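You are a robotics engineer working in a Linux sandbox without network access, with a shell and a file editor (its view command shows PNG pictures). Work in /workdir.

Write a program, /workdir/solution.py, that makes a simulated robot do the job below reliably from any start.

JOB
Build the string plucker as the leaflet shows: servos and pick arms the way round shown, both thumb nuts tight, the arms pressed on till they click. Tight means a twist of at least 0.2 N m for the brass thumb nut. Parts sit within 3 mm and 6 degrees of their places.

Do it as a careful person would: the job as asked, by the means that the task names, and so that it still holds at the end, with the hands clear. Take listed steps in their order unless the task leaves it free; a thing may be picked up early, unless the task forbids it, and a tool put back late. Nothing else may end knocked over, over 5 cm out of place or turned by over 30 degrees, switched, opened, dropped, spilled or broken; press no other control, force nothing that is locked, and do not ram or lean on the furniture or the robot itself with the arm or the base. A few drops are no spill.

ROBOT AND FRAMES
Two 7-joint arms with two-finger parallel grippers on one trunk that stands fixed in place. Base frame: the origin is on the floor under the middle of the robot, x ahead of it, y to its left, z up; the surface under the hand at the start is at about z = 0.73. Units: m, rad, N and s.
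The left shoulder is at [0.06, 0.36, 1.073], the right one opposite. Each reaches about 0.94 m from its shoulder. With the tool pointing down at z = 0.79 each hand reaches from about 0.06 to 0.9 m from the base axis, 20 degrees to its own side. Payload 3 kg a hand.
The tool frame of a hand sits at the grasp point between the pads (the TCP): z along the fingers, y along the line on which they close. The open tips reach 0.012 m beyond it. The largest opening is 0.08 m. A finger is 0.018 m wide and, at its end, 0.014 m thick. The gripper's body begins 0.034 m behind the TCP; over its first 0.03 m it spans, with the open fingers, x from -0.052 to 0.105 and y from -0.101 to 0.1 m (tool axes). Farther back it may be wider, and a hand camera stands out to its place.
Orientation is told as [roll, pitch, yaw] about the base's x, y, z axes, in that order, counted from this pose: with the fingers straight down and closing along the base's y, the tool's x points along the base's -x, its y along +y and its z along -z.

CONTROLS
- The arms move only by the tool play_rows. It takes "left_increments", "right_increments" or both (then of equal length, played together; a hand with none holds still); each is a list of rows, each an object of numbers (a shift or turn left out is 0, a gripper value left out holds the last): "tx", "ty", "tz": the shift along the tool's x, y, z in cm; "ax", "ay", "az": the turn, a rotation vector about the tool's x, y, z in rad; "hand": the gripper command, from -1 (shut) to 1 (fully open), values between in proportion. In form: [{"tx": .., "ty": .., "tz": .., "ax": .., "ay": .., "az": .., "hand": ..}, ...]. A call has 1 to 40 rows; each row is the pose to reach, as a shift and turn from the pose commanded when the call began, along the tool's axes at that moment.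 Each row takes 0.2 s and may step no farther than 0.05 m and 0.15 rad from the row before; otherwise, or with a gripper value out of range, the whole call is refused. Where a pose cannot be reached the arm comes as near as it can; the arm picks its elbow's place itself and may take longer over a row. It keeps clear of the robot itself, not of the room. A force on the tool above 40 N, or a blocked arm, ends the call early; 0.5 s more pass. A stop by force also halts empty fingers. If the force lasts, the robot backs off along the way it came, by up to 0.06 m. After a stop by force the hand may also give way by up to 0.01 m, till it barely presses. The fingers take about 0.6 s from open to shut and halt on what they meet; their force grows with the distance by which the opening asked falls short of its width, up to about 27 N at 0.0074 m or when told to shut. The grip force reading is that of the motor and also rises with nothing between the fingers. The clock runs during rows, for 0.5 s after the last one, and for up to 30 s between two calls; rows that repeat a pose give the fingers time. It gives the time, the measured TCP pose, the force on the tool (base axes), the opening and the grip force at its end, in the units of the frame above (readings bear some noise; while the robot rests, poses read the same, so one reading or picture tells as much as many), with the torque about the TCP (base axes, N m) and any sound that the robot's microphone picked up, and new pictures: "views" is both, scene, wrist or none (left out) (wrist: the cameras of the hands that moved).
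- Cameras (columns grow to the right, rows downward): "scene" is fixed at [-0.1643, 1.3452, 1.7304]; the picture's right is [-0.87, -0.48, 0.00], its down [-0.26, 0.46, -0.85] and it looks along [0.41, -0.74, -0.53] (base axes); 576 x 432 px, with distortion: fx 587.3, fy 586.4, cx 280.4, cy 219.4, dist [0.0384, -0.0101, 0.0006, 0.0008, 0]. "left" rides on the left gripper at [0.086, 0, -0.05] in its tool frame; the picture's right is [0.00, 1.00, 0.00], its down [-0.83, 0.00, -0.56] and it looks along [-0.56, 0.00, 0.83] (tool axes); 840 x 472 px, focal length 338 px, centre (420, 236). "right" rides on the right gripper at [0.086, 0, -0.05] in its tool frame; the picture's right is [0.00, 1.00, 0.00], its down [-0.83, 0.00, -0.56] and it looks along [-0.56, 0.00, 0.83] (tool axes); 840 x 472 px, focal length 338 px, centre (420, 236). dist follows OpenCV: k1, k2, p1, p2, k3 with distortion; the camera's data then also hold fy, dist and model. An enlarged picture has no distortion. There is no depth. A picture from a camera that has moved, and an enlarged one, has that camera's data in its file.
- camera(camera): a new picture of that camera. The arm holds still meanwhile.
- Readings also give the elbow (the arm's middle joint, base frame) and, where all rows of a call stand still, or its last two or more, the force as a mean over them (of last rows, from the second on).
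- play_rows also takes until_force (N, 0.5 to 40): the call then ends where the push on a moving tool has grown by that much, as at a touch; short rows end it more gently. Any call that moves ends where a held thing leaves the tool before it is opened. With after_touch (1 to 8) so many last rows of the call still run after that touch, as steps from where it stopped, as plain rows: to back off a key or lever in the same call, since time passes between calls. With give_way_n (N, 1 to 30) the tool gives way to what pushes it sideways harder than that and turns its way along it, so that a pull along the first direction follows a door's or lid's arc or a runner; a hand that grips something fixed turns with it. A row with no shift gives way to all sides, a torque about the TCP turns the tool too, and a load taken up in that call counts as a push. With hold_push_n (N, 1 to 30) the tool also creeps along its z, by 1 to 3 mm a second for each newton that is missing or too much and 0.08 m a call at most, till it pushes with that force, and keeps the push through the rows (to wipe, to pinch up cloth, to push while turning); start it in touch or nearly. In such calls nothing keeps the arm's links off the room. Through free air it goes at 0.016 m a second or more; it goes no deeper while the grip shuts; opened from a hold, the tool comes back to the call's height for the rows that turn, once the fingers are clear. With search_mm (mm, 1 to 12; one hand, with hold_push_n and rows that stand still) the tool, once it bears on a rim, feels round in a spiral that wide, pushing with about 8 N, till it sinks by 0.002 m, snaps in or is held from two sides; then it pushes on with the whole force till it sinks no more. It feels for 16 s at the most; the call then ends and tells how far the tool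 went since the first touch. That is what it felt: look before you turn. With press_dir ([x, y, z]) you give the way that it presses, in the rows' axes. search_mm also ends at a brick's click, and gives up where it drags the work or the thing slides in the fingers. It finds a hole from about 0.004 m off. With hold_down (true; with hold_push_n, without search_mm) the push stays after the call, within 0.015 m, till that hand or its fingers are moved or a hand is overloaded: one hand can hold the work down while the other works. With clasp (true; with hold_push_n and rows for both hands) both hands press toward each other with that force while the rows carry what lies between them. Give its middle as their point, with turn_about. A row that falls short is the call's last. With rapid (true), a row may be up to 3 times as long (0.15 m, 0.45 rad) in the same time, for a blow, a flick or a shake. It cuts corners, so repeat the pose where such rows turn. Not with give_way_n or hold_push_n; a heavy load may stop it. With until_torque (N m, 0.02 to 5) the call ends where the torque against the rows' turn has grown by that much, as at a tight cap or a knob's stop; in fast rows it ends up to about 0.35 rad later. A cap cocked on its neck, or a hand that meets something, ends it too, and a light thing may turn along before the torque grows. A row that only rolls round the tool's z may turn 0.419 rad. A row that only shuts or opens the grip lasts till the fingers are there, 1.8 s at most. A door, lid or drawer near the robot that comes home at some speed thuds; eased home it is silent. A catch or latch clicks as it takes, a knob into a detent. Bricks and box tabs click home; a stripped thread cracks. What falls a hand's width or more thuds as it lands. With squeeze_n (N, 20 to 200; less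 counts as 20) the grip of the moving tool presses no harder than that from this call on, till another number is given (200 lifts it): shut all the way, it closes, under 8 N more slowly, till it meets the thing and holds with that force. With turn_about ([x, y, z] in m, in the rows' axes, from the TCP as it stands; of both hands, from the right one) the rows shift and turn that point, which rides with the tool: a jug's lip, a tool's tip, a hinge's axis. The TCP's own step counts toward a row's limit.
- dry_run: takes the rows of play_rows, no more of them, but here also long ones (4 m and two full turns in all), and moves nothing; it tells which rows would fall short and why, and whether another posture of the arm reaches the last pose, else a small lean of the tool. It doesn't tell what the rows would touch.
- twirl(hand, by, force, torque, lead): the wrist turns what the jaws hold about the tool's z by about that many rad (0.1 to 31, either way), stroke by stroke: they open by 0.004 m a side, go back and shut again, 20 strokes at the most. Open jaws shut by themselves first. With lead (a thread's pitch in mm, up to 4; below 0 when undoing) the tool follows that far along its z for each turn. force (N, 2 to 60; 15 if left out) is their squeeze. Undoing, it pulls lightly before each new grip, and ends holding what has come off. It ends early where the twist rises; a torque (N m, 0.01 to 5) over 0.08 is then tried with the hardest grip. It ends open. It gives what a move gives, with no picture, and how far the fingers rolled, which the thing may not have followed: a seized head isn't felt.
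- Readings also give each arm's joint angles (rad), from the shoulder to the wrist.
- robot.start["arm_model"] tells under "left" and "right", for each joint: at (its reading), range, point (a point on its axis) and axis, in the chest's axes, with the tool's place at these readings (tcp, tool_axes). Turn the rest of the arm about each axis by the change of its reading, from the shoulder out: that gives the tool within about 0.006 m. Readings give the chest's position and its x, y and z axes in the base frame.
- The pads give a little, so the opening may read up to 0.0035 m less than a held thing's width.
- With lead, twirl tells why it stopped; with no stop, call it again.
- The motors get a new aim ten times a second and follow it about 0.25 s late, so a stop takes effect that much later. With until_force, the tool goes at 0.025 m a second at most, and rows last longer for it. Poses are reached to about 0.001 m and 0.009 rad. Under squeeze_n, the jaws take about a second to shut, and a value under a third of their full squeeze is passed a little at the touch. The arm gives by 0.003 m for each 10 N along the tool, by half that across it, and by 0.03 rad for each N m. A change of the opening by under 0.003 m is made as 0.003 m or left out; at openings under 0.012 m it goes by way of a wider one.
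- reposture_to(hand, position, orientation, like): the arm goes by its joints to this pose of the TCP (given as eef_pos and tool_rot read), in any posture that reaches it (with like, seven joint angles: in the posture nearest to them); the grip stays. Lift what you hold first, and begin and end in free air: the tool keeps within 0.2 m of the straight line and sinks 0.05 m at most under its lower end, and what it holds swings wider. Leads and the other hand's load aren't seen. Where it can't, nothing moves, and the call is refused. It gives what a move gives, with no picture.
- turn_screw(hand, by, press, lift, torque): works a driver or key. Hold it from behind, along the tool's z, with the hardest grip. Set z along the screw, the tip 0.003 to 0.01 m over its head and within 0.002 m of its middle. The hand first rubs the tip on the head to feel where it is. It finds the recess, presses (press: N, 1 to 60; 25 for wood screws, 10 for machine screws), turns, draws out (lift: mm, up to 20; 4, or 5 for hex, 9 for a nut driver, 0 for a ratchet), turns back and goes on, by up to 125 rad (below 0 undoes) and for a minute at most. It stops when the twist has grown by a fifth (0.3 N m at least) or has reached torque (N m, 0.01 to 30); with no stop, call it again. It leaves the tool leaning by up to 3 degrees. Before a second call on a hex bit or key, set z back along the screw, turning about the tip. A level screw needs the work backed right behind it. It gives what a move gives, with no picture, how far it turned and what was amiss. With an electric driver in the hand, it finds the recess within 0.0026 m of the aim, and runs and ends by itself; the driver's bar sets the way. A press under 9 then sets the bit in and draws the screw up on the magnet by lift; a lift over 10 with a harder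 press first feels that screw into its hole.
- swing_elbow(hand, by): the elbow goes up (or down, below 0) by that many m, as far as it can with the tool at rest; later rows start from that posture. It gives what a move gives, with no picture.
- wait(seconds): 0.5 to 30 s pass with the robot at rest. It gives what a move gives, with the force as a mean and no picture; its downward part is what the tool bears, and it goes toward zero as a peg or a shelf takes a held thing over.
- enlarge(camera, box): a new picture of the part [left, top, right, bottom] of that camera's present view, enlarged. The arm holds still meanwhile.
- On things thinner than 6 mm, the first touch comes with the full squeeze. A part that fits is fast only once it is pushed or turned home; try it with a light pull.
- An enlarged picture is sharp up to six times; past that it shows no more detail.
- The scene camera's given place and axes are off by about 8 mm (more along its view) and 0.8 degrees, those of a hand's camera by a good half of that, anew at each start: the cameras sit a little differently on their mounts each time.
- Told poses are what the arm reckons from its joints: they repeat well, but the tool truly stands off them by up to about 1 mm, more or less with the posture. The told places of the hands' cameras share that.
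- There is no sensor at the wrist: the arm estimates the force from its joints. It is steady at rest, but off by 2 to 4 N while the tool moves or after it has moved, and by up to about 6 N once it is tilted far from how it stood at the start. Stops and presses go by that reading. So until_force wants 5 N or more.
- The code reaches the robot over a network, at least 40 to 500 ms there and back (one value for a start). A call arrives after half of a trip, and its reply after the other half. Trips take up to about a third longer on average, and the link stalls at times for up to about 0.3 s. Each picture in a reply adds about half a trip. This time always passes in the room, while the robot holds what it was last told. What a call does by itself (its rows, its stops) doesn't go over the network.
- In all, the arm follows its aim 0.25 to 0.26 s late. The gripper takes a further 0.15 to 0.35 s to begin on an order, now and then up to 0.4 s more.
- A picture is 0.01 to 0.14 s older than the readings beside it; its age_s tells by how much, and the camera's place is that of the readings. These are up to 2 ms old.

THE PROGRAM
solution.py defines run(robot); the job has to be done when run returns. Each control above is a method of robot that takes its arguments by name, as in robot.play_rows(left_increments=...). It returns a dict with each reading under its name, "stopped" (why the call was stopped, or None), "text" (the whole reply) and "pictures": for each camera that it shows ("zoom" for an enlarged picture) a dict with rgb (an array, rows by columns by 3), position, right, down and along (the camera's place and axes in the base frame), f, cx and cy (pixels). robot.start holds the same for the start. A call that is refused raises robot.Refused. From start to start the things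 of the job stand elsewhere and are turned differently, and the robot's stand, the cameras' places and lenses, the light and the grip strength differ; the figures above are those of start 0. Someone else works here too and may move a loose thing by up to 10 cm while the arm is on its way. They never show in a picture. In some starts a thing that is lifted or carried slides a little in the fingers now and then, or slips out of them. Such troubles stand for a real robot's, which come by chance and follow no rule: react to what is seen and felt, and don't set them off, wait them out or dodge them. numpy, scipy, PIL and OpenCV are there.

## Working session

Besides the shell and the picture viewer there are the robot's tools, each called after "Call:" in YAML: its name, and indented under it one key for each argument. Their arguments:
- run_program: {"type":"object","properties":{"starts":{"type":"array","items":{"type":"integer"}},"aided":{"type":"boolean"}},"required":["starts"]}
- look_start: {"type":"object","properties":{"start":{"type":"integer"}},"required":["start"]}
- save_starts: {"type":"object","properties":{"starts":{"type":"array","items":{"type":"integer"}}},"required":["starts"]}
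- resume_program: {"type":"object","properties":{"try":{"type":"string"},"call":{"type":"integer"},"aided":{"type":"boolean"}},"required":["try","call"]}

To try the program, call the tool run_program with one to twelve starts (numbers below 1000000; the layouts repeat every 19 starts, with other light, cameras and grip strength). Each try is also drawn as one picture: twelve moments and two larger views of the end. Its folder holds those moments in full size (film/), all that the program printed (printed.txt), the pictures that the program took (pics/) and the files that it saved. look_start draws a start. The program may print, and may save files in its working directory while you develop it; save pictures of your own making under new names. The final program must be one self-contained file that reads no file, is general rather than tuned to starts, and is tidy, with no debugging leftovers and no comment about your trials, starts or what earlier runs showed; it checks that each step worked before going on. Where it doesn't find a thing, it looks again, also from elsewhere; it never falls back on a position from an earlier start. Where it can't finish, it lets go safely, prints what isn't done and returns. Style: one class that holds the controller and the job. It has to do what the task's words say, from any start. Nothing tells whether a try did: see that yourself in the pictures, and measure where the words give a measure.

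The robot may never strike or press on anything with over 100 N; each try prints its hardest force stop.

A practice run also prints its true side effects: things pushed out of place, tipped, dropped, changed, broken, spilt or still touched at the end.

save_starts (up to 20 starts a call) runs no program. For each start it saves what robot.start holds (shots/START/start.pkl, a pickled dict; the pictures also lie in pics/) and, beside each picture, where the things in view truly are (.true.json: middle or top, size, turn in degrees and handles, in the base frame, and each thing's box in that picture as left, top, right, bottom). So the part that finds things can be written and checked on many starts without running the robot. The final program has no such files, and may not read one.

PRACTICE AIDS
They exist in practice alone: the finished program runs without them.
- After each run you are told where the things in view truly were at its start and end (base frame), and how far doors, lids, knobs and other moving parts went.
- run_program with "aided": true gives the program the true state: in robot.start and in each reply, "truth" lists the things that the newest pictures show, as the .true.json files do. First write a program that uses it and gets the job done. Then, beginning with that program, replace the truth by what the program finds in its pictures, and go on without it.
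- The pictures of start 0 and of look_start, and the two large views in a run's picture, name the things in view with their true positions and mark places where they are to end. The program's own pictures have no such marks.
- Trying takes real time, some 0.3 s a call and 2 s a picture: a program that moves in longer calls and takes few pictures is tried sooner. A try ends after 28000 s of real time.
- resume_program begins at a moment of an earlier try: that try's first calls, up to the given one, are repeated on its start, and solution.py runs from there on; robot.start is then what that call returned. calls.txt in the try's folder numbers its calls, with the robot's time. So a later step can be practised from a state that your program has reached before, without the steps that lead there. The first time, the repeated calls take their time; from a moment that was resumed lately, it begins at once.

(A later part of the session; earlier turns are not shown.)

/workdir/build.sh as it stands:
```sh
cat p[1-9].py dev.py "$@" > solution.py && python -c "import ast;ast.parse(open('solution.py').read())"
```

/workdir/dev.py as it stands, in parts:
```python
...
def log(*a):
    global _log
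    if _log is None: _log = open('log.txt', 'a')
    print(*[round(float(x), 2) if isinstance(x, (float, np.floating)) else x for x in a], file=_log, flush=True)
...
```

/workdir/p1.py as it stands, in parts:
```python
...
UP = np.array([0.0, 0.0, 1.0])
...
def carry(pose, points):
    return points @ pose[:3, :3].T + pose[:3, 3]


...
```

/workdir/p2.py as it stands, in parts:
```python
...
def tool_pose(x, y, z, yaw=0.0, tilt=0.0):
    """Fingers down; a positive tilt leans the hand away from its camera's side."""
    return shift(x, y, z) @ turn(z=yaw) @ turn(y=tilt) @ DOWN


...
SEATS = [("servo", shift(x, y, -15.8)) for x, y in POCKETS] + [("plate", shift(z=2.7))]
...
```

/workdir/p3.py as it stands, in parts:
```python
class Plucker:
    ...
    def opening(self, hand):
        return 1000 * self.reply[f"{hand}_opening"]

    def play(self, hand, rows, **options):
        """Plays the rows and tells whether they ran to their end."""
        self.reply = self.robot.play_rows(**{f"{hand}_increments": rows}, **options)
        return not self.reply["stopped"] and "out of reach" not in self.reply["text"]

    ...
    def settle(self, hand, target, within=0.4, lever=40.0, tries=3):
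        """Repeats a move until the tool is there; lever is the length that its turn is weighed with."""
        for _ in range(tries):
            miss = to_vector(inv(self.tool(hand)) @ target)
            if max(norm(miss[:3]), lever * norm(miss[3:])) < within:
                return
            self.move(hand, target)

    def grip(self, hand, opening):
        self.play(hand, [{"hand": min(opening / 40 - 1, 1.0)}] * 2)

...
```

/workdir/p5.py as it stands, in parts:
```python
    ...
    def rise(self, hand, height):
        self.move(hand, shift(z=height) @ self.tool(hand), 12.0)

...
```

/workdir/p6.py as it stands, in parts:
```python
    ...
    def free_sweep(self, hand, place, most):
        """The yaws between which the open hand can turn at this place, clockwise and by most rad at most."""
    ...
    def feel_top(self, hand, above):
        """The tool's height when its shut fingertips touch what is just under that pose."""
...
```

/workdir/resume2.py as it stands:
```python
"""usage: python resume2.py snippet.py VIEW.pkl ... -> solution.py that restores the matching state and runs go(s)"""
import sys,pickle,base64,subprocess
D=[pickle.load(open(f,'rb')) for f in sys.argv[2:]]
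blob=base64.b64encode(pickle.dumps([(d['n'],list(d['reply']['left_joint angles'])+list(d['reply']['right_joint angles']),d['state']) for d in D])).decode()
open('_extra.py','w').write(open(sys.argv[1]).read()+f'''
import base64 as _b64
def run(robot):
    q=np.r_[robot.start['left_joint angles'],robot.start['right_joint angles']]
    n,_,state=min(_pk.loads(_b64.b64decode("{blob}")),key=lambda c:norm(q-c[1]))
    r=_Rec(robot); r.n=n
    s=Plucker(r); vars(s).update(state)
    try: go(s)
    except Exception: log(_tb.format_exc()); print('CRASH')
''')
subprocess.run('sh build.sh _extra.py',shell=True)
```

```bash
cd /workdir && cut -c1-420 runs/036_start237/log.txt
```

```text
   #206 camera None {'taken': ''}
START (71.0, 0.775)
  #207 frame [0.86, 0.87, 0.87] [ 0.09 -0.08  0.32 -0.08  0.08  0.07]
  #207 inspect [0.99] [-0.16 -0.03  6.61 -0.09 -1.04 -0.  ] False
   #212 camera None {'taken': ''}
STROKE 1 171.9 0.02 (-102.0, 0.774)
   #217 camera None {'taken': ''}
STROKE 2 171.9 0.03 (85.0, 0.774)
   #223 camera None {'taken': ''}
STROKE 3 171.9 -0.02 (-86.0, 0.774)
   #228 camera None {'taken': ''}
STROKE 4 171.9 0.0 (103.0, 0.773)
   #233 camera None {'taken': ''}
STROKE 5 171.9 0.01 (-70.0, 0.773)
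   #239 camera None {'taken': ''}
STROKE 6 171.9 -0.04 (117.0, 0.772)
   #244 camera None {'taken': ''}
STROKE 7 171.9 -0.09 (-54.0, 0.772)
   #249 camera None {'taken': ''}
STROKE 8 171.9 0.01 (134.0, 0.771)
   #254 camera None {'taken': ''}
STROKE 9 171.9 0.01 (-39.0, 0.771)
FINE 10 [(4, 0.02), (9, 0.08), (13, 0.08), (18, 0.11), (23, 0.09), (28, 0.11), (33, 0.08), (39, 0.08), (45, 0.13), (52, 0.04), (58, 0.08), (65, 0.1), (72, -0.01), (79, 0.03), (86, 0.03), (93, 0.07), (100, 0.07), (107, 0.19), (114, 0.13), (121, 0.16), (127, 0.12), (133, 0.05), (139, 0.09), (144, 0.05), (149, 0.08), (154, 0.1), (158, 0.0), (163, 0.05), (167, 0.1), (172, 0.09)]
   #288 camera None {'taken': ''}
STROKE 10 171.9 0.0 (150.0, 0.77)
FINE 11 [(4, 0.1), (9, 0.14), (13, 0.03), (18, 0.02), (23, 0.02), (28, 0.01), (34, 0.07), (39, 0.06), (45, 0.08), (52, 0.08), (58, 0.09), (65, 0.01), (71, 0.01), (78, -0.02), (86, 0.06), (93, 0.11), (100, 0.11), (107, 0.08), (114, 0.07), (120, 0.05), (127, 0.09), (133, 0.01), (138, 0.07), (144, 0.06), (149, 0.04), (154, 0.03), (159, 0.05), (163, 0.08), (167, 0.03), (171, 0.08)]
   #322 camera None {'taken': ''}
STROKE 11 171.9 0.02 (-17.0, 0.77)
FINE 12 [(4, 0.09), (9, 0.14), (12, 0.14), (17, 0.12), (22, 0.09), (27, 0.11), (32, 0.12), (37, 0.24), (43, 0.03), (49, 0.01), (56, 0.12), (62, 0.1), (69, 0.08), (76, 0.08), (83, 0.09), (89, -0.01), (96, -0.01), (103, 0.07), (110, 0.09), (116, 0.04), (123, 0.06), (129, 0.13), (134, 0.17), (140, 0.15), (145, 0.1), (150, 0.1), (155, -0.06), (159, -0.04), (164, 0.03), (167, 0.03), (172, -0.01)]
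   #358 camera None {'taken': ''}
STROKE 12 171.9 -0.01 (166.0, 0.769)
FINE 13 [(4, 0.08), (8, 0.02), (13, 0.08), (17, 0.1), (22, 0.05), (27, 0.14), (32, 0.14), (38, 0.09), (43, 0.05), (49, 0.02), (56, 0.02), (62, 0.07), (69, 0.06), (76, 0.03), (83, 0.01), (89, 0.05), (96, 0.03), (103, 0.02), (110, 0.07), (116, 0.05), (123, 0.06), (129, 0.12), (135, 0.07), (140, 0.14), (145, 0.04), (150, -0.01), (155, 0.05), (159, 0.02), (163, 0.05), (168, 0.08), (172, 0.12)]
   #394 camera None {'taken': ''}
STROKE 13 171.9 0.01 (27.0, 0.769)
FINE 14 [(4, 0.02), (9, 0.06), (13, 0.06), (18, 0.03), (23, -0.03), (28, 0.06), (33, 0.05), (39, 0.09), (45, 0.1), (51, 0.04), (58, 0.16), (65, 0.14), (72, 0.15), (79, 0.22), (86, 0.2), (93, 0.14), (100, 0.25), (107, 0.38), (114, 0.24), (120, 0.21), (127, 0.22), (133, 0.09), (138, 0.32), (144, 0.36), (149, 0.28), (154, 0.23), (159, 0.2), (163, 0.25), (168, 0.18), (172, 0.31)]
   #429 camera None {'taken': ''}
STROKE 14 171.9 0.21 (-74.0, 0.769)
   #462 play_rows stopped in row 1 (left hand): the held thing left the tool; the commanded pose is now the measured one {}
FINE 15 [(4, 0.31), (9, 0.25), (13, 0.17), (17, 0.1), (22, 0.25), (27, 0.31), (33, 0.3), (38, 0.19), (44, 0.02), (49, 0.18), (55, 0.35), (62, 0.31), (69, 0.25), (76, 0.17), (82, 0.12), (89, 0.2), (97, 0.13), (103, 0.01), (110, -0.1), (116, 0.23), (123, 0.31), (129, 0.28), (135, 0.08), (140, 0.15), (145, 0.29), (150, 0.35), (156, -0.06), (159, 0.02), (164, 0.09), (168, 0.05), (172, 0.09)]
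   #465 camera None {'taken': ''}
STROKE 15 171.9 0.02 (-86.0, 0.769)
FINE 16 [(5, 0.05), (8, 0.01), (13, 0.13), (17, 0.1), (22, 0.08), (27, 0.02), (32, 0.09), (38, 0.07), (44, 0.11), (50, 0.01), (56, 0.13), (63, 0.12), (70, 0.16), (76, 0.1), (83, 0.14), (90, 0.05), (97, 0.11), (104, 0.04), (111, 0.03), (118, 0.04), (123, 0.07), (130, 0.12), (135, 0.07), (141, 0.03), (146, 0.07), (151, 0.05), (156, 0.17), (160, 0.11), (165, 0.04), (169, 0.05), (173, 0.06)]
   #501 camera None {'taken': ''}
STROKE 16 171.9 0.21 (-30.0, 0.769)
   run [ 0.02  0.03 -0.02  0.    0.01 -0.04 -0.09  0.01  0.01]
  #504 frame [0.26, 0.27, 0.32] [ 0.  0.  0. -0.  0.  0.]
   #505 swing_elbow None {'left hand out of reach, approached as far as the arm can': 'row 1'}
  #524 relocated [794.26  51.65 754.7   -0.18   0.34 -38.48]
!! #524 inspect the frame has moved op 80.0
!! #524 mount_part the frame has moved op 80.0
Traceback (most recent call last):
  File "solution.py", line 1686, in run
    try: go(s)
         ~~^^^
  File "solution.py", line 1668, in go
    s.mount_part(*SEATS[count])
    ~~~~~~~~~~~~^^^^^^^^^^^^^^^
  File "solution.py", line 1600, in g
    try: r = f(s, *a, **k)
             ~^^^^^^^^^^^^
  File "solution.py", line 1512, in mount_part
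    if not fasten(part, seat):
           ~~~~~~^^^^^^^^^^^^
  File "solution.py", line 1483, in fasten_nut
    height = self.inspect(part, seat).height
             ~~~~~~~~~~~~^^^^^^^^^^^^
  File "solution.py", line 1600, in g
    try: r = f(s, *a, **k)
             ~^^^^^^^^^^^^
  File "solution.py", line 1379, in inspect
    raise RuntimeError("the frame has moved")
RuntimeError: the frame has moved
```

View /workdir/runs/036_start237/film.png

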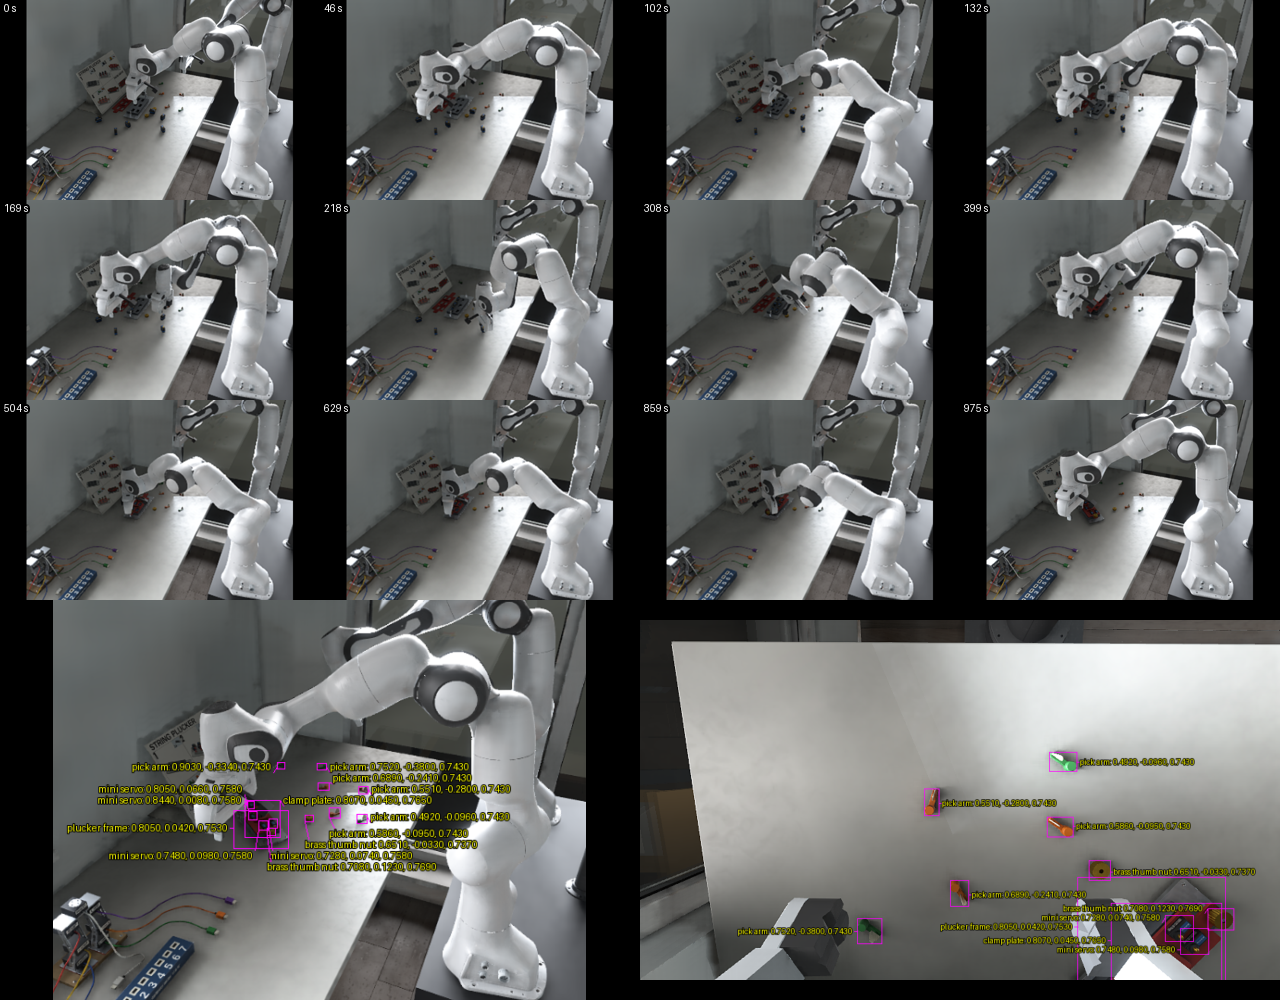

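```bash
cd /workdir && ls runs/036_start237/pics | grep png | tail -14; sed -n '425,432p;460,470p;497,506p' runs/036_start237/calls.txt | tr '\n' ';'; cat tools_mont.py
```

```text
439_left.png
475_left.png
512_left.png
549_left.png
552_left.png
555_left.png
557_left.png
559_left.png
561_left.png
564_left.png
566_left.png
569_right.png
571_right.png
573_right.png
425 819.7 s play_rows;426 820.7 s play_rows;427 821.7 s play_rows;428 823.4 s play_rows;429 823.7 s camera;430 830.6 s play_rows;431 831.5 s play_rows;432 833.1 s play_rows;460 859.5 s play_rows;461 860.5 s play_rows;462 861.6 s play_rows;463 862.5 s play_rows;464 864.1 s play_rows;465 864.3 s camera;466 871.2 s play_rows;467 872.1 s play_rows;468 873.9 s play_rows;469 874.8 s play_rows;470 875.9 s play_rows;497 902.9 s play_rows;498 903.9 s play_rows;499 904.8 s play_rows;500 910.7 s play_rows;501 911.0 s camera;502 912.6 s play_rows;503 913.6 s play_rows;504 914.5 s play_rows;505 922.2 s swing_elbow;506 928.1 s play_rows;import sys
from PIL import Image
def mont(files,out,cols,scale=1.0):
    ims=[Image.open(f).convert('RGB') if isinstance(f,str) else Image.fromarray(f) for f in files]
    w=max(i.width for i in ims);h=max(i.height for i in ims)
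    w=int(w*scale);h=int(h*scale)
    rows=(len(ims)+cols-1)//cols
    M=Image.new('RGB',(w*cols,h*rows))
    for k,i in enumerate(ims):
        if scale!=1: i=i.resize((int(i.width*scale),int(i.height*scale)),Image.LANCZOS)
        M.paste(i,((k%cols)*w,(k//cols)*h))
    M.save(out)
if __name__=='__main__':
    mont(sys.argv[4:],sys.argv[1],int(sys.argv[2]),float(sys.argv[3]))
```

```bash
cd /workdir && P=runs/036_start237/pics; python tools_mont.py v/a.png 2 0.8 $P/439_left.png $P/475_left.png $P/512_left.png $P/549_left.png
```

```text
(no output)
```

View /workdir/v/a.png

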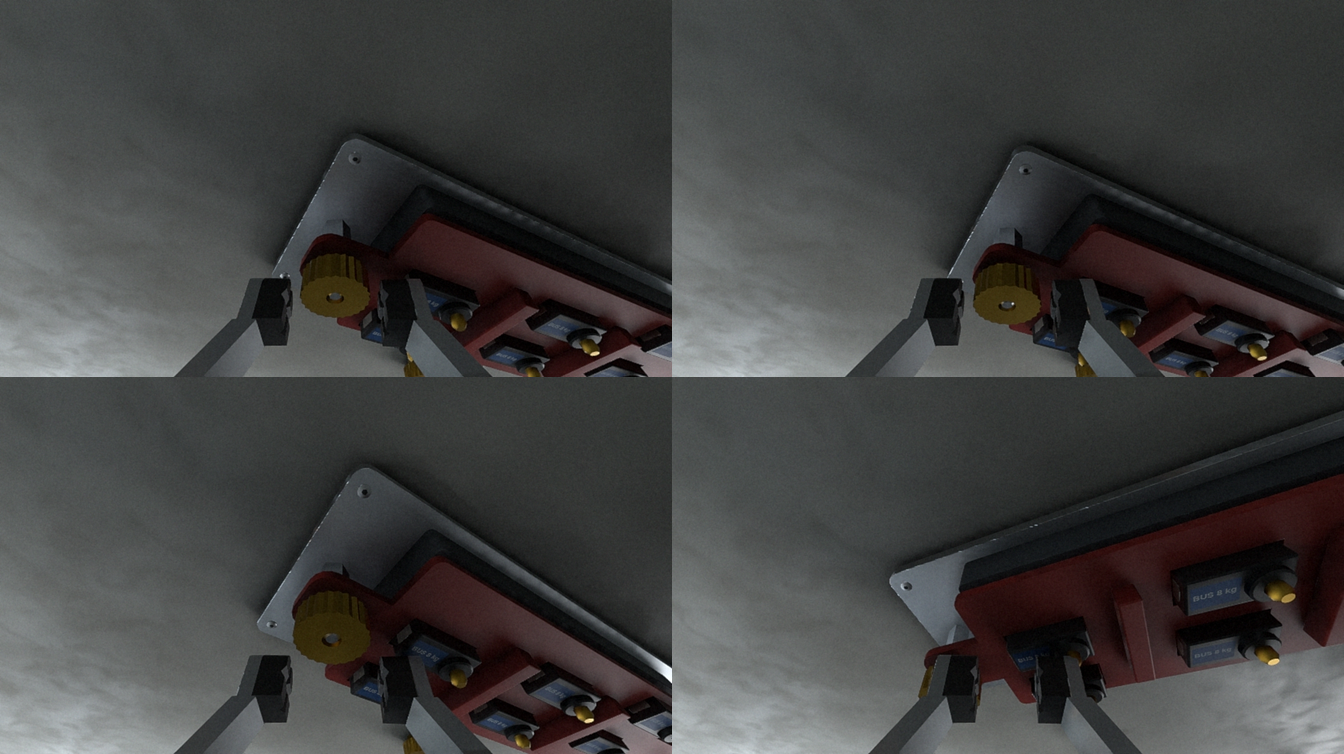

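```bash
cd /workdir && cat > /tmp/g2.py <<'E'
import glob,re,numpy as np
for key in ('   run','   twists'):
    out=[]
    for r in sorted(glob.glob('runs/03[25]_*')+glob.glob('runs/02[34]_*')):
        L=open(r+'/log.txt').read().split('\n')
        for i,l in enumerate(L):
            if l.startswith(key):
                m=next((x for x in L[i:] if ' frame [' in x),None)
                if m:
                    v=np.array([float(x) for x in re.findall(r'\[([^\]]+)\]',m)[1].split()]); out.append((round(float(np.hypot(*v[:2])),1),round(float(v[5]),1),r[-8:]))
    out.sort(reverse=True); print(key,len(out),out[:12], np.median([o[0] for o in out]))
E
python /tmp/g2.py
cat > s5.py <<'E'
def nut_yaw(s, place):
    r = s.robot.camera(camera=s.hand)
    T = r['truth']; T = T['things'] if isinstance(T, dict) and 'things' in T else T
    if isinstance(T, dict): T = [t for v in T.values() for t in (v['things'] if isinstance(v, dict) else v)]
    t = min((t for t in T if t['name'] == 'brass thumb nut'), key=lambda t: norm(np.array(t['centre'][:2]) * 1000 - place[:2]))
    f = [t['yaw'] for t in T if t['name'] == 'plucker frame']
    return t['yaw'], t['centre'], f[:1]
def go(s):
    count = len(s.built); seat = SEATS[count][1]; hand = s.hand
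    s.rise(hand, 30)
    place = carry(s.frame @ seat, 13.3 * UP)
    first, last = s.free_sweep(hand, place, 1.1)
    place[2] = s.feel_top(hand, tool_pose(*place + 20 * UP, first)) - 13
    s.grip(hand, 34)
    log('START', nut_yaw(s, place), first, last)
    tq = lambda: s.reply[f'{hand}_wrist_torque'][2]
    for k in range(7):
        s.settle(hand, tool_pose(*place, first), 0.9, tries=2)
        t0 = tq(); s.grip(hand, 0); log('stroke', k, t0, tq(), s.opening(hand))
        if not 22 < s.opening(hand) < 27: return
        for i in range(int((first - last) / 0.1 + .01)):
            s.play(hand, [{'az': 0.1}]); a = tq()
            b = []
            for _ in range(3):
                s.reply = s.robot.wait(seconds=1); b.append(tq())
            log('   ', i, a, b, np.array(s.reply[hand + '_wrist_force']), s.opening(hand), nut_yaw(s, place))
        s.grip(hand, 34); log('open', tq(), nut_yaw(s, place))
E
python resume2.py s5.py runs/036_start237/v207.pkl
```

```text
   run 83 [(2.3, -0.2, 'start240'), (2.1, 0.1, 'start213'), (2.1, 0.0, '_start80'), (1.8, -0.1, 'start229'), (1.7, 0.0, 'start102'), (1.5, 0.3, 'start233'), (1.5, -0.4, 'start109'), (1.4, -0.1, 'start226'), (1.3, 0.4, '_start82'), (1.3, -0.1, 'start230'), (1.1, -0.6, 'start222'), (1.0, 0.2, 'start238')] 0.6
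   twists 82 [(4.3, 0.1, 'start230'), (3.7, 0.2, 'start233'), (3.6, -0.3, 'start113'), (3.6, -0.8, 'start222'), (3.5, -0.1, '_start91'), (3.4, 0.7, 'start222'), (3.4, 0.2, 'start218'), (3.4, -0.0, 'start112'), (3.4, -0.1, 'start108'), (3.4, -0.3, 'start218'), (3.3, 0.0, 'start228'), (3.3, -0.0, 'start216')] 1.85
```

Call:
resume_program:
  try: "036_start237"
  call: 357
  aided: true

```text
start 237: the program ran to its end; ended at 1307 s after 422 calls; force stops 0; side effects: none; picture: runs/037_start237/film.png
truly, at the start (base frame, m): plucker frame middle [0.758, -0.025, 0.753], turned -87.0 degrees; clamp plate middle [0.875, -0.04, 0.737], turned -90.0 degrees; mini servo middle [0.564, 0.039, 0.749], turned 82.0 degrees; mini servo middle [0.913, 0.219, 0.749], turned -124.0 degrees; mini servo middle [0.648, 0.008, 0.749], turned 6.0 degrees; mini servo middle [0.756, 0.279, 0.749], turned 122.0 degrees; mini servo middle [0.517, 0.15, 0.749], turned 136.0 degrees; mini servo middle [0.725, 0.191, 0.749], turned 155.0 degrees; pick arm middle [0.551, -0.28, 0.743], turned 163.0 degrees; pick arm middle [0.689, -0.241, 0.743], turned 34.0 degrees; pick arm middle [0.586, -0.095, 0.743], turned -123.0 degrees; pick arm middle [0.903, -0.334, 0.743], turned -24.0 degrees; pick arm middle [0.492, -0.096, 0.743], turned -123.0 degrees; pick arm middle [0.752, -0.38, 0.743], turned 52.0 degrees; brass thumb nut middle [0.664, 0.058, 0.737], turned 160.0 degrees; brass thumb nut middle [0.651, -0.033, 0.737], turned 3.0 degrees
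truly, at the end (base frame, m): plucker frame middle [0.757, -0.024, 0.753], turned -87.0 degrees; clamp plate middle [0.76, -0.024, 0.765], turned -87.0 degrees; mini servo middle [0.789, -0.075, 0.758], turned -87.0 degrees; mini servo middle [0.757, -0.076, 0.758], turned -87.0 degrees; mini servo middle [0.775, -0.009, 0.758], turned -87.0 degrees; mini servo middle [0.744, -0.011, 0.758], turned -87.0 degrees; mini servo middle [0.73, 0.055, 0.758], turned -87.0 degrees; mini servo middle [0.762, 0.056, 0.758], turned -87.0 degrees; pick arm middle [0.551, -0.28, 0.743], turned 163.0 degrees; pick arm middle [0.689, -0.241, 0.743], turned 34.0 degrees; pick arm middle [0.586, -0.095, 0.743], turned -123.0 degrees; pick arm middle [0.903, -0.334, 0.743], turned -24.0 degrees; pick arm middle [0.492, -0.096, 0.743], turned -123.0 degrees; pick arm middle [0.752, -0.38, 0.743], turned 52.0 degrees; brass thumb nut middle [0.754, 0.102, 0.769], turned -83.0 degrees; brass thumb nut middle [0.651, -0.033, 0.737], turned 3.0 degrees
```

```bash
cd /workdir && grep -v "camera None\|wait None" runs/037_start237/log.txt | cut -c1-150
```

```text
START (166.0, [0.752, 0.099, 0.769], [-87.0]) -0.65 -1.75
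stroke 0 0.07 0.11 25.0
    0 0.05 [0.1, 0.09, 0.09] [-0.3 -3.1  1.5] 25.0 (159.0, [0.753, 0.1, 0.769], [-87.0])
    1 0.06 [0.04, 0.05, 0.06] [-2.6 -4.   2. ] 25.0 (153.0, [0.753, 0.1, 0.769], [-87.0])
    2 0.08 [0.09, 0.09, 0.09] [-2.6 -3.7  2.1] 25.0 (147.0, [0.753, 0.1, 0.769], [-87.0])
    3 0.18 [0.17, 0.18, 0.16] [-3.1 -3.3  1.4] 25.0 (141.0, [0.753, 0.1, 0.769], [-87.0])
    4 0.02 [0.08, 0.08, 0.08] [-2.2 -3.4  0.7] 25.0 (135.0, [0.753, 0.1, 0.769], [-87.0])
    5 0.07 [0.07, 0.08, 0.07] [-1.7 -2.5  1.5] 25.0 (129.0, [0.753, 0.1, 0.769], [-87.0])
    6 0.08 [0.12, 0.12, 0.11] [-1.3 -1.7  1.6] 25.0 (123.0, [0.753, 0.1, 0.769], [-87.0])
    7 0.11 [0.12, 0.12, 0.11] [-1.1 -3.2  0.3] 24.8 (116.0, [0.753, 0.1, 0.769], [-87.0])
    8 0.08 [0.08, 0.09, 0.08] [ 0.1 -2.7  0.7] 24.8 (110.0, [0.753, 0.1, 0.769], [-87.0])
    9 -0.02 [-0.02, -0.01, -0.01] [-1.  -2.4  0.1] 24.6 (103.0, [0.753, 0.1, 0.769], [-87.0])
    10 0.03 [0.04, 0.05, 0.05] [ 0.1 -1.2 -0.2] 24.6 (98.0, [0.753, 0.1, 0.769], [-87.0])
open 0.02 (98.0, [0.753, 0.101, 0.769], [-87.0])
stroke 1 0.11 0.08 24.6
    0 0.01 [0.02, 0.02, -0.01] [-1.1  0.1  0.9] 24.6 (92.0, [0.754, 0.101, 0.769], [-87.0])
    1 0.01 [0.0, 0.0, 0.0] [-1.1  0.7  0.8] 24.6 (86.0, [0.754, 0.101, 0.769], [-87.0])
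    2 0.0 [0.0, 0.0, 0.0] [-0.4  1.2  0.8] 24.6 (80.0, [0.754, 0.101, 0.769], [-87.0])
    3 0.02 [0.01, 0.01, 0.0] [-2.7  1.7  0.4] 24.6 (75.0, [0.754, 0.101, 0.769], [-87.0])
    4 0.01 [0.01, 0.01, 0.05] [-0.3  2.9  0.8] 24.6 (69.0, [0.754, 0.101, 0.769], [-87.0])
    5 0.02 [0.01, 0.02, 0.01] [-3.2  1.1  0.2] 24.6 (63.0, [0.754, 0.101, 0.769], [-87.0])
    6 0.02 [0.04, 0.06, 0.06] [-1.7  1.4  0.9] 24.6 (58.0, [0.754, 0.101, 0.769], [-87.0])
    7 0.06 [0.05, 0.02, 0.03] [-2.9  0.5  0.2] 24.6 (52.0, [0.754, 0.101, 0.769], [-87.0])
    8 0.05 [0.06, 0.06, 0.07] [ 0.9 -0.3  0.1] 24.6 (47.0, [0.754, 0.101, 0.769], [-87.0])
    9 0.15 [0.14, 0.13, 0.14] [-3.5  2.1  1.4] 24.6 (41.0, [0.754, 0.101, 0.769], [-87.0])
    10 0.09 [0.06, 0.06, 0.07] [-2.4  0.8  1.4] 24.6 (35.0, [0.754, 0.101, 0.769], [-87.0])
open 0.08 (35.0, [0.754, 0.101, 0.769], [-87.0])
stroke 2 0.11 0.12 24.8
    0 0.06 [0.05, 0.06, 0.05] [-1.1  1.5 -0.2] 24.8 (29.0, [0.755, 0.101, 0.769], [-87.0])
    1 0.08 [0.1, 0.1, 0.08] [ 0.1  2.  -0.6] 24.6 (25.0, [0.755, 0.101, 0.769], [-87.0])
    2 -0.02 [-0.02, -0.03, -0.02] [ 0.3  0.8 -0.4] 24.6 (19.0, [0.755, 0.101, 0.769], [-87.0])
    3 0.01 [0.02, 0.02, 0.02] [-0.4  1.5 -0.2] 24.6 (14.0, [0.755, 0.101, 0.769], [-87.0])
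    4 -0.04 [0.01, -0.04, -0.03] [-0.8  0.8 -1.2] 24.6 (9.0, [0.754, 0.101, 0.769], [-87.0])
    5 -0.02 [0.0, 0.02, 0.03] [2.3 1.3 0. ] 24.6 (3.0, [0.754, 0.101, 0.769], [-87.0])
    6 -0.03 [-0.01, 0.01, 0.0] [0.9 0.6 0.2] 24.6 (-2.0, [0.754, 0.101, 0.769], [-87.0])
    7 -0.07 [-0.05, -0.07, -0.02] [1.9 0.8 0.6] 24.6 (-8.0, [0.754, 0.101, 0.769], [-87.0])
    8 -0.06 [-0.04, -0.02, -0.03] [-1.8  2.   1.5] 24.6 (-14.0, [0.754, 0.101, 0.769], [-87.0])
    9 0.04 [0.0, 0.0, 0.01] [0.5 0.9 0.5] 24.6 (-20.0, [0.754, 0.101, 0.769], [-87.0])
    10 0.17 [0.13, 0.1, 0.13] [0.8 0.9 0.1] 24.6 (-25.0, [0.754, 0.101, 0.769], [-87.0])
open 0.13 (-25.0, [0.754, 0.101, 0.769], [-87.0])
stroke 3 -0.01 -0.02 24.6
    0 -0.06 [-0.09, -0.09, -0.05] [ 1.   0.9 -0.4] 24.6 (-31.0, [0.754, 0.101, 0.769], [-87.0])
    1 0.04 [0.0, -0.01, -0.02] [1.5 0.6 0.5] 24.6 (-36.0, [0.754, 0.101, 0.769], [-87.0])
    2 0.1 [0.05, 0.0, 0.05] [-0.7  1.2  0.2] 24.6 (-42.0, [0.754, 0.101, 0.769], [-87.0])
    3 0.07 [-0.01, 0.03, -0.02] [-0.6  1.3  0.6] 24.6 (-47.0, [0.754, 0.101, 0.769], [-87.0])
    4 0.06 [0.03, 0.03, -0.05] [1.  0.6 1. ] 24.6 (-52.0, [0.754, 0.101, 0.769], [-87.0])
    5 0.21 [0.12, 0.06, 0.07] [1.7 0.4 0.8] 24.6 (-57.0, [0.754, 0.101, 0.769], [-87.0])
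    6 0.22 [0.14, 0.14, 0.12] [-0.3  1.3  1.5] 24.6 (-62.0, [0.754, 0.101, 0.769], [-87.0])
    7 0.28 [0.07, 0.08, 0.15] [ 1.5 -0.9 -0.9] 24.6 (-67.0, [0.754, 0.101, 0.769], [-87.0])
    8 0.42 [0.27, 0.25, 0.2] [ 0.9  0.  -1.2] 24.6 (-72.0, [0.754, 0.101, 0.769], [-87.0])
    9 0.45 [0.23, 0.23, 0.21] [-1.7  0.2 -0.5] 24.6 (-76.0, [0.754, 0.101, 0.769], [-87.0])
    10 0.36 [0.16, 0.21, 0.2] [-2.6  2.8  1.1] 24.8 (-78.0, [0.754, 0.101, 0.769], [-87.0])
open 0.07 (-79.0, [0.754, 0.101, 0.769], [-87.0])
stroke 4 0.13 0.17 24.6
    0 0.31 [0.24, 0.18, 0.21] [1.  1.  0.6] 25.0 (-79.0, [0.754, 0.101, 0.769], [-87.0])
    1 0.31 [0.21, 0.23, 0.24] [0.4 0.8 1.5] 25.3 (-79.0, [0.754, 0.101, 0.769], [-87.0])
    2 0.29 [0.19, 0.1, 0.08] [-1.7  1.8  2.5] 25.1 (-79.0, [0.754, 0.101, 0.769], [-87.0])
    3 0.06 [0.01, 0.04, 0.09] [0.2 1.2 0. ] 24.8 (-79.0, [0.754, 0.101, 0.769], [-87.0])
    4 0.34 [0.15, 0.15, 0.09] [-3.   2.3  2.8] 24.6 (-79.0, [0.754, 0.101, 0.769], [-87.0])
    5 0.3 [0.11, 0.12, 0.12] [ 0.1  1.  -0.3] 24.8 (-80.0, [0.754, 0.101, 0.769], [-87.0])
    6 0.24 [0.18, 0.12, 0.06] [-1.   1.4  0.1] 25.1 (-80.0, [0.754, 0.101, 0.769], [-87.0])
    7 0.18 [0.1, 0.07, 0.04] [-0.2 -0.4  0.4] 25.3 (-80.0, [0.754, 0.101, 0.769], [-87.0])
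    8 0.14 [0.06, 0.02, 0.01] [-1.9  0.3  1.9] 25.0 (-80.0, [0.754, 0.101, 0.769], [-87.0])
    9 0.03 [-0.02, 0.01, 0.0] [ 1.8  2.6 -0.5] 24.6 (-80.0, [0.754, 0.101, 0.769], [-87.0])
    10 0.41 [0.25, 0.14, 0.17] [-1.6 -1.4 -0.7] 24.6 (-81.0, [0.754, 0.102, 0.769], [-87.0])
open 0.05 (-81.0, [0.754, 0.102, 0.769], [-87.0])
stroke 5 0.08 0.11 24.6
    0 0.34 [0.21, 0.15, 0.15] [1.5 0.5 0. ] 24.8 (-82.0, [0.754, 0.101, 0.769], [-87.0])
    1 0.27 [0.19, 0.16, 0.15] [0.8 0.1 0.3] 25.1 (-82.0, [0.754, 0.101, 0.769], [-87.0])
    2 0.11 [0.06, 0.04, -0.01] [-1.8 -1.3  3. ] 25.3 (-82.0, [0.754, 0.101, 0.769], [-87.0])
    3 0.05 [0.01, -0.01, -0.06] [-0.4 -1.6  4. ] 25.0 (-82.0, [0.754, 0.101, 0.769], [-87.0])
    4 0.18 [0.14, 0.04, 0.05] [-0.7  1.3  2.2] 24.6 (-82.0, [0.754, 0.101, 0.769], [-87.0])
    5 0.39 [0.25, 0.19, 0.18] [ 2.6 -2.1  1.9] 24.6 (-83.0, [0.754, 0.101, 0.769], [-87.0])
    6 0.4 [0.25, 0.23, 0.21] [1.1 0.8 3.5] 25.0 (-83.0, [0.754, 0.101, 0.769], [-87.0])
    7 0.28 [0.19, 0.18, -0.02] [-2.2  1.3  6.5] 25.3 (-83.0, [0.754, 0.101, 0.769], [-87.0])
    8 0.23 [0.13, 0.1, 0.09] [1.2 0.2 1.9] 25.1 (-83.0, [0.754, 0.101, 0.769], [-87.0])
    9 0.1 [-0.02, 0.04, 0.05] [0.5 0.5 1.7] 24.6 (-83.0, [0.754, 0.101, 0.769], [-87.0])
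    10 0.32 [0.15, 0.16, 0.14] [ 3.  -1.   1.4] 24.6 (-83.0, [0.754, 0.101, 0.769], [-87.0])
open 0.02 (-83.0, [0.754, 0.101, 0.769], [-87.0])
stroke 6 0.11 0.12 24.6
    0 0.52 [0.36, 0.28, 0.3] [ 1.5 -0.9 -0.1] 24.6 (-84.0, [0.754, 0.101, 0.769], [-87.0])
    1 0.37 [0.19, 0.16, 0.15] [-1.1 -0.1  2.4] 25.0 (-84.0, [0.754, 0.101, 0.769], [-87.0])
    2 0.14 [0.05, 0.16, 0.06] [ 0.3 -0.4  4.2] 25.3 (-84.0, [0.754, 0.101, 0.769], [-87.0])
    3 0.2 [0.1, 0.1, 0.01] [ 1.6 -1.1  0.7] 25.1 (-84.0, [0.754, 0.101, 0.769], [-87.0])
    4 -0.08 [-0.17, -0.03, -0.15] [-0.8 -0.3  4.5] 24.6 (-83.0, [0.754, 0.101, 0.769], [-87.0])
    5 0.48 [0.28, 0.27, 0.27] [-0.1  0.4  4.4] 24.6 (-84.0, [0.754, 0.101, 0.769], [-87.0])
    6 0.37 [0.25, 0.22, 0.23] [-1.   1.6  3.4] 25.0 (-84.0, [0.754, 0.101, 0.769], [-87.0])
    7 0.25 [0.2, 0.17, 0.15] [ 1.4 -2.2  0.3] 25.3 (-84.0, [0.754, 0.102, 0.769], [-87.0])
    8 0.33 [0.09, 0.13, 0.28] [1.  0.1 0.3] 25.1 (-84.0, [0.754, 0.102, 0.769], [-87.0])
    9 0.13 [0.02, 0.01, -0.03] [-0.1  1.1  3.8] 24.6 (-83.0, [0.754, 0.102, 0.769], [-87.0])
    10 0.36 [0.13, 0.26, 0.2] [0.5 0.7 1.4] 24.6 (-83.0, [0.754, 0.102, 0.769], [-87.0])
open 0.15 (-83.0, [0.754, 0.102, 0.769], [-87.0])
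```

```bash
cd /workdir
grep -h -A3 ' w 38 ' runs/03[25]_*/log.txt runs/02[34]_*/log.txt | grep -o 'op [0-9.]*' | sort | uniq -c
printf 'def run(robot):\n    robot.wait(seconds=0.5)\n' > solution.py
```

```text
      2 op 37.0
      2 op 37.1
      7 op 37.2
      1 op 37.3
      2 op 37.4
      2 op 37.5
      2 op 51.7
```

Call:
resume_program:
  try: "035_start237"
  call: 367

```text
start 237: the program ran to its end; ended at 912 s after 1 calls; force stops 0; side effects: none; picture: runs/038_start237/film.png
truly, at the start (base frame, m): plucker frame middle [0.758, -0.025, 0.753], turned -87.0 degrees; clamp plate middle [0.875, -0.04, 0.737], turned -90.0 degrees; mini servo middle [0.564, 0.039, 0.749], turned 82.0 degrees; mini servo middle [0.913, 0.219, 0.749], turned -124.0 degrees; mini servo middle [0.648, 0.008, 0.749], turned 6.0 degrees; mini servo middle [0.756, 0.279, 0.749], turned 122.0 degrees; mini servo middle [0.517, 0.15, 0.749], turned 136.0 degrees; mini servo middle [0.725, 0.191, 0.749], turned 155.0 degrees; pick arm middle [0.551, -0.28, 0.743], turned 163.0 degrees; pick arm middle [0.689, -0.241, 0.743], turned 34.0 degrees; pick arm middle [0.586, -0.095, 0.743], turned -123.0 degrees; pick arm middle [0.903, -0.334, 0.743], turned -24.0 degrees; pick arm middle [0.492, -0.096, 0.743], turned -123.0 degrees; pick arm middle [0.752, -0.38, 0.743], turned 52.0 degrees; brass thumb nut middle [0.664, 0.058, 0.737], turned 160.0 degrees; brass thumb nut middle [0.651, -0.033, 0.737], turned 3.0 degrees
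truly, at the end (base frame, m): plucker frame middle [0.757, -0.025, 0.753], turned -87.0 degrees; clamp plate middle [0.76, -0.026, 0.765], turned -87.0 degrees; mini servo middle [0.789, -0.076, 0.758], turned -87.0 degrees; mini servo middle [0.758, -0.078, 0.758], turned -87.0 degrees; mini servo middle [0.775, -0.011, 0.758], turned -87.0 degrees; mini servo middle [0.743, -0.012, 0.758], turned -87.0 degrees; mini servo middle [0.73, 0.053, 0.758], turned -87.0 degrees; mini servo middle [0.761, 0.055, 0.758], turned -87.0 degrees; pick arm middle [0.551, -0.28, 0.743], turned 163.0 degrees; pick arm middle [0.689, -0.241, 0.743], turned 34.0 degrees; pick arm middle [0.586, -0.095, 0.743], turned -123.0 degrees; pick arm middle [0.903, -0.334, 0.743], turned -24.0 degrees; pick arm middle [0.492, -0.096, 0.743], turned -123.0 degrees; pick arm middle [0.752, -0.38, 0.743], turned 52.0 degrees; brass thumb nut middle [0.754, 0.101, 0.769], turned -87.0 degrees; brass thumb nut middle [0.651, -0.033, 0.737], turned 3.0 degrees
```

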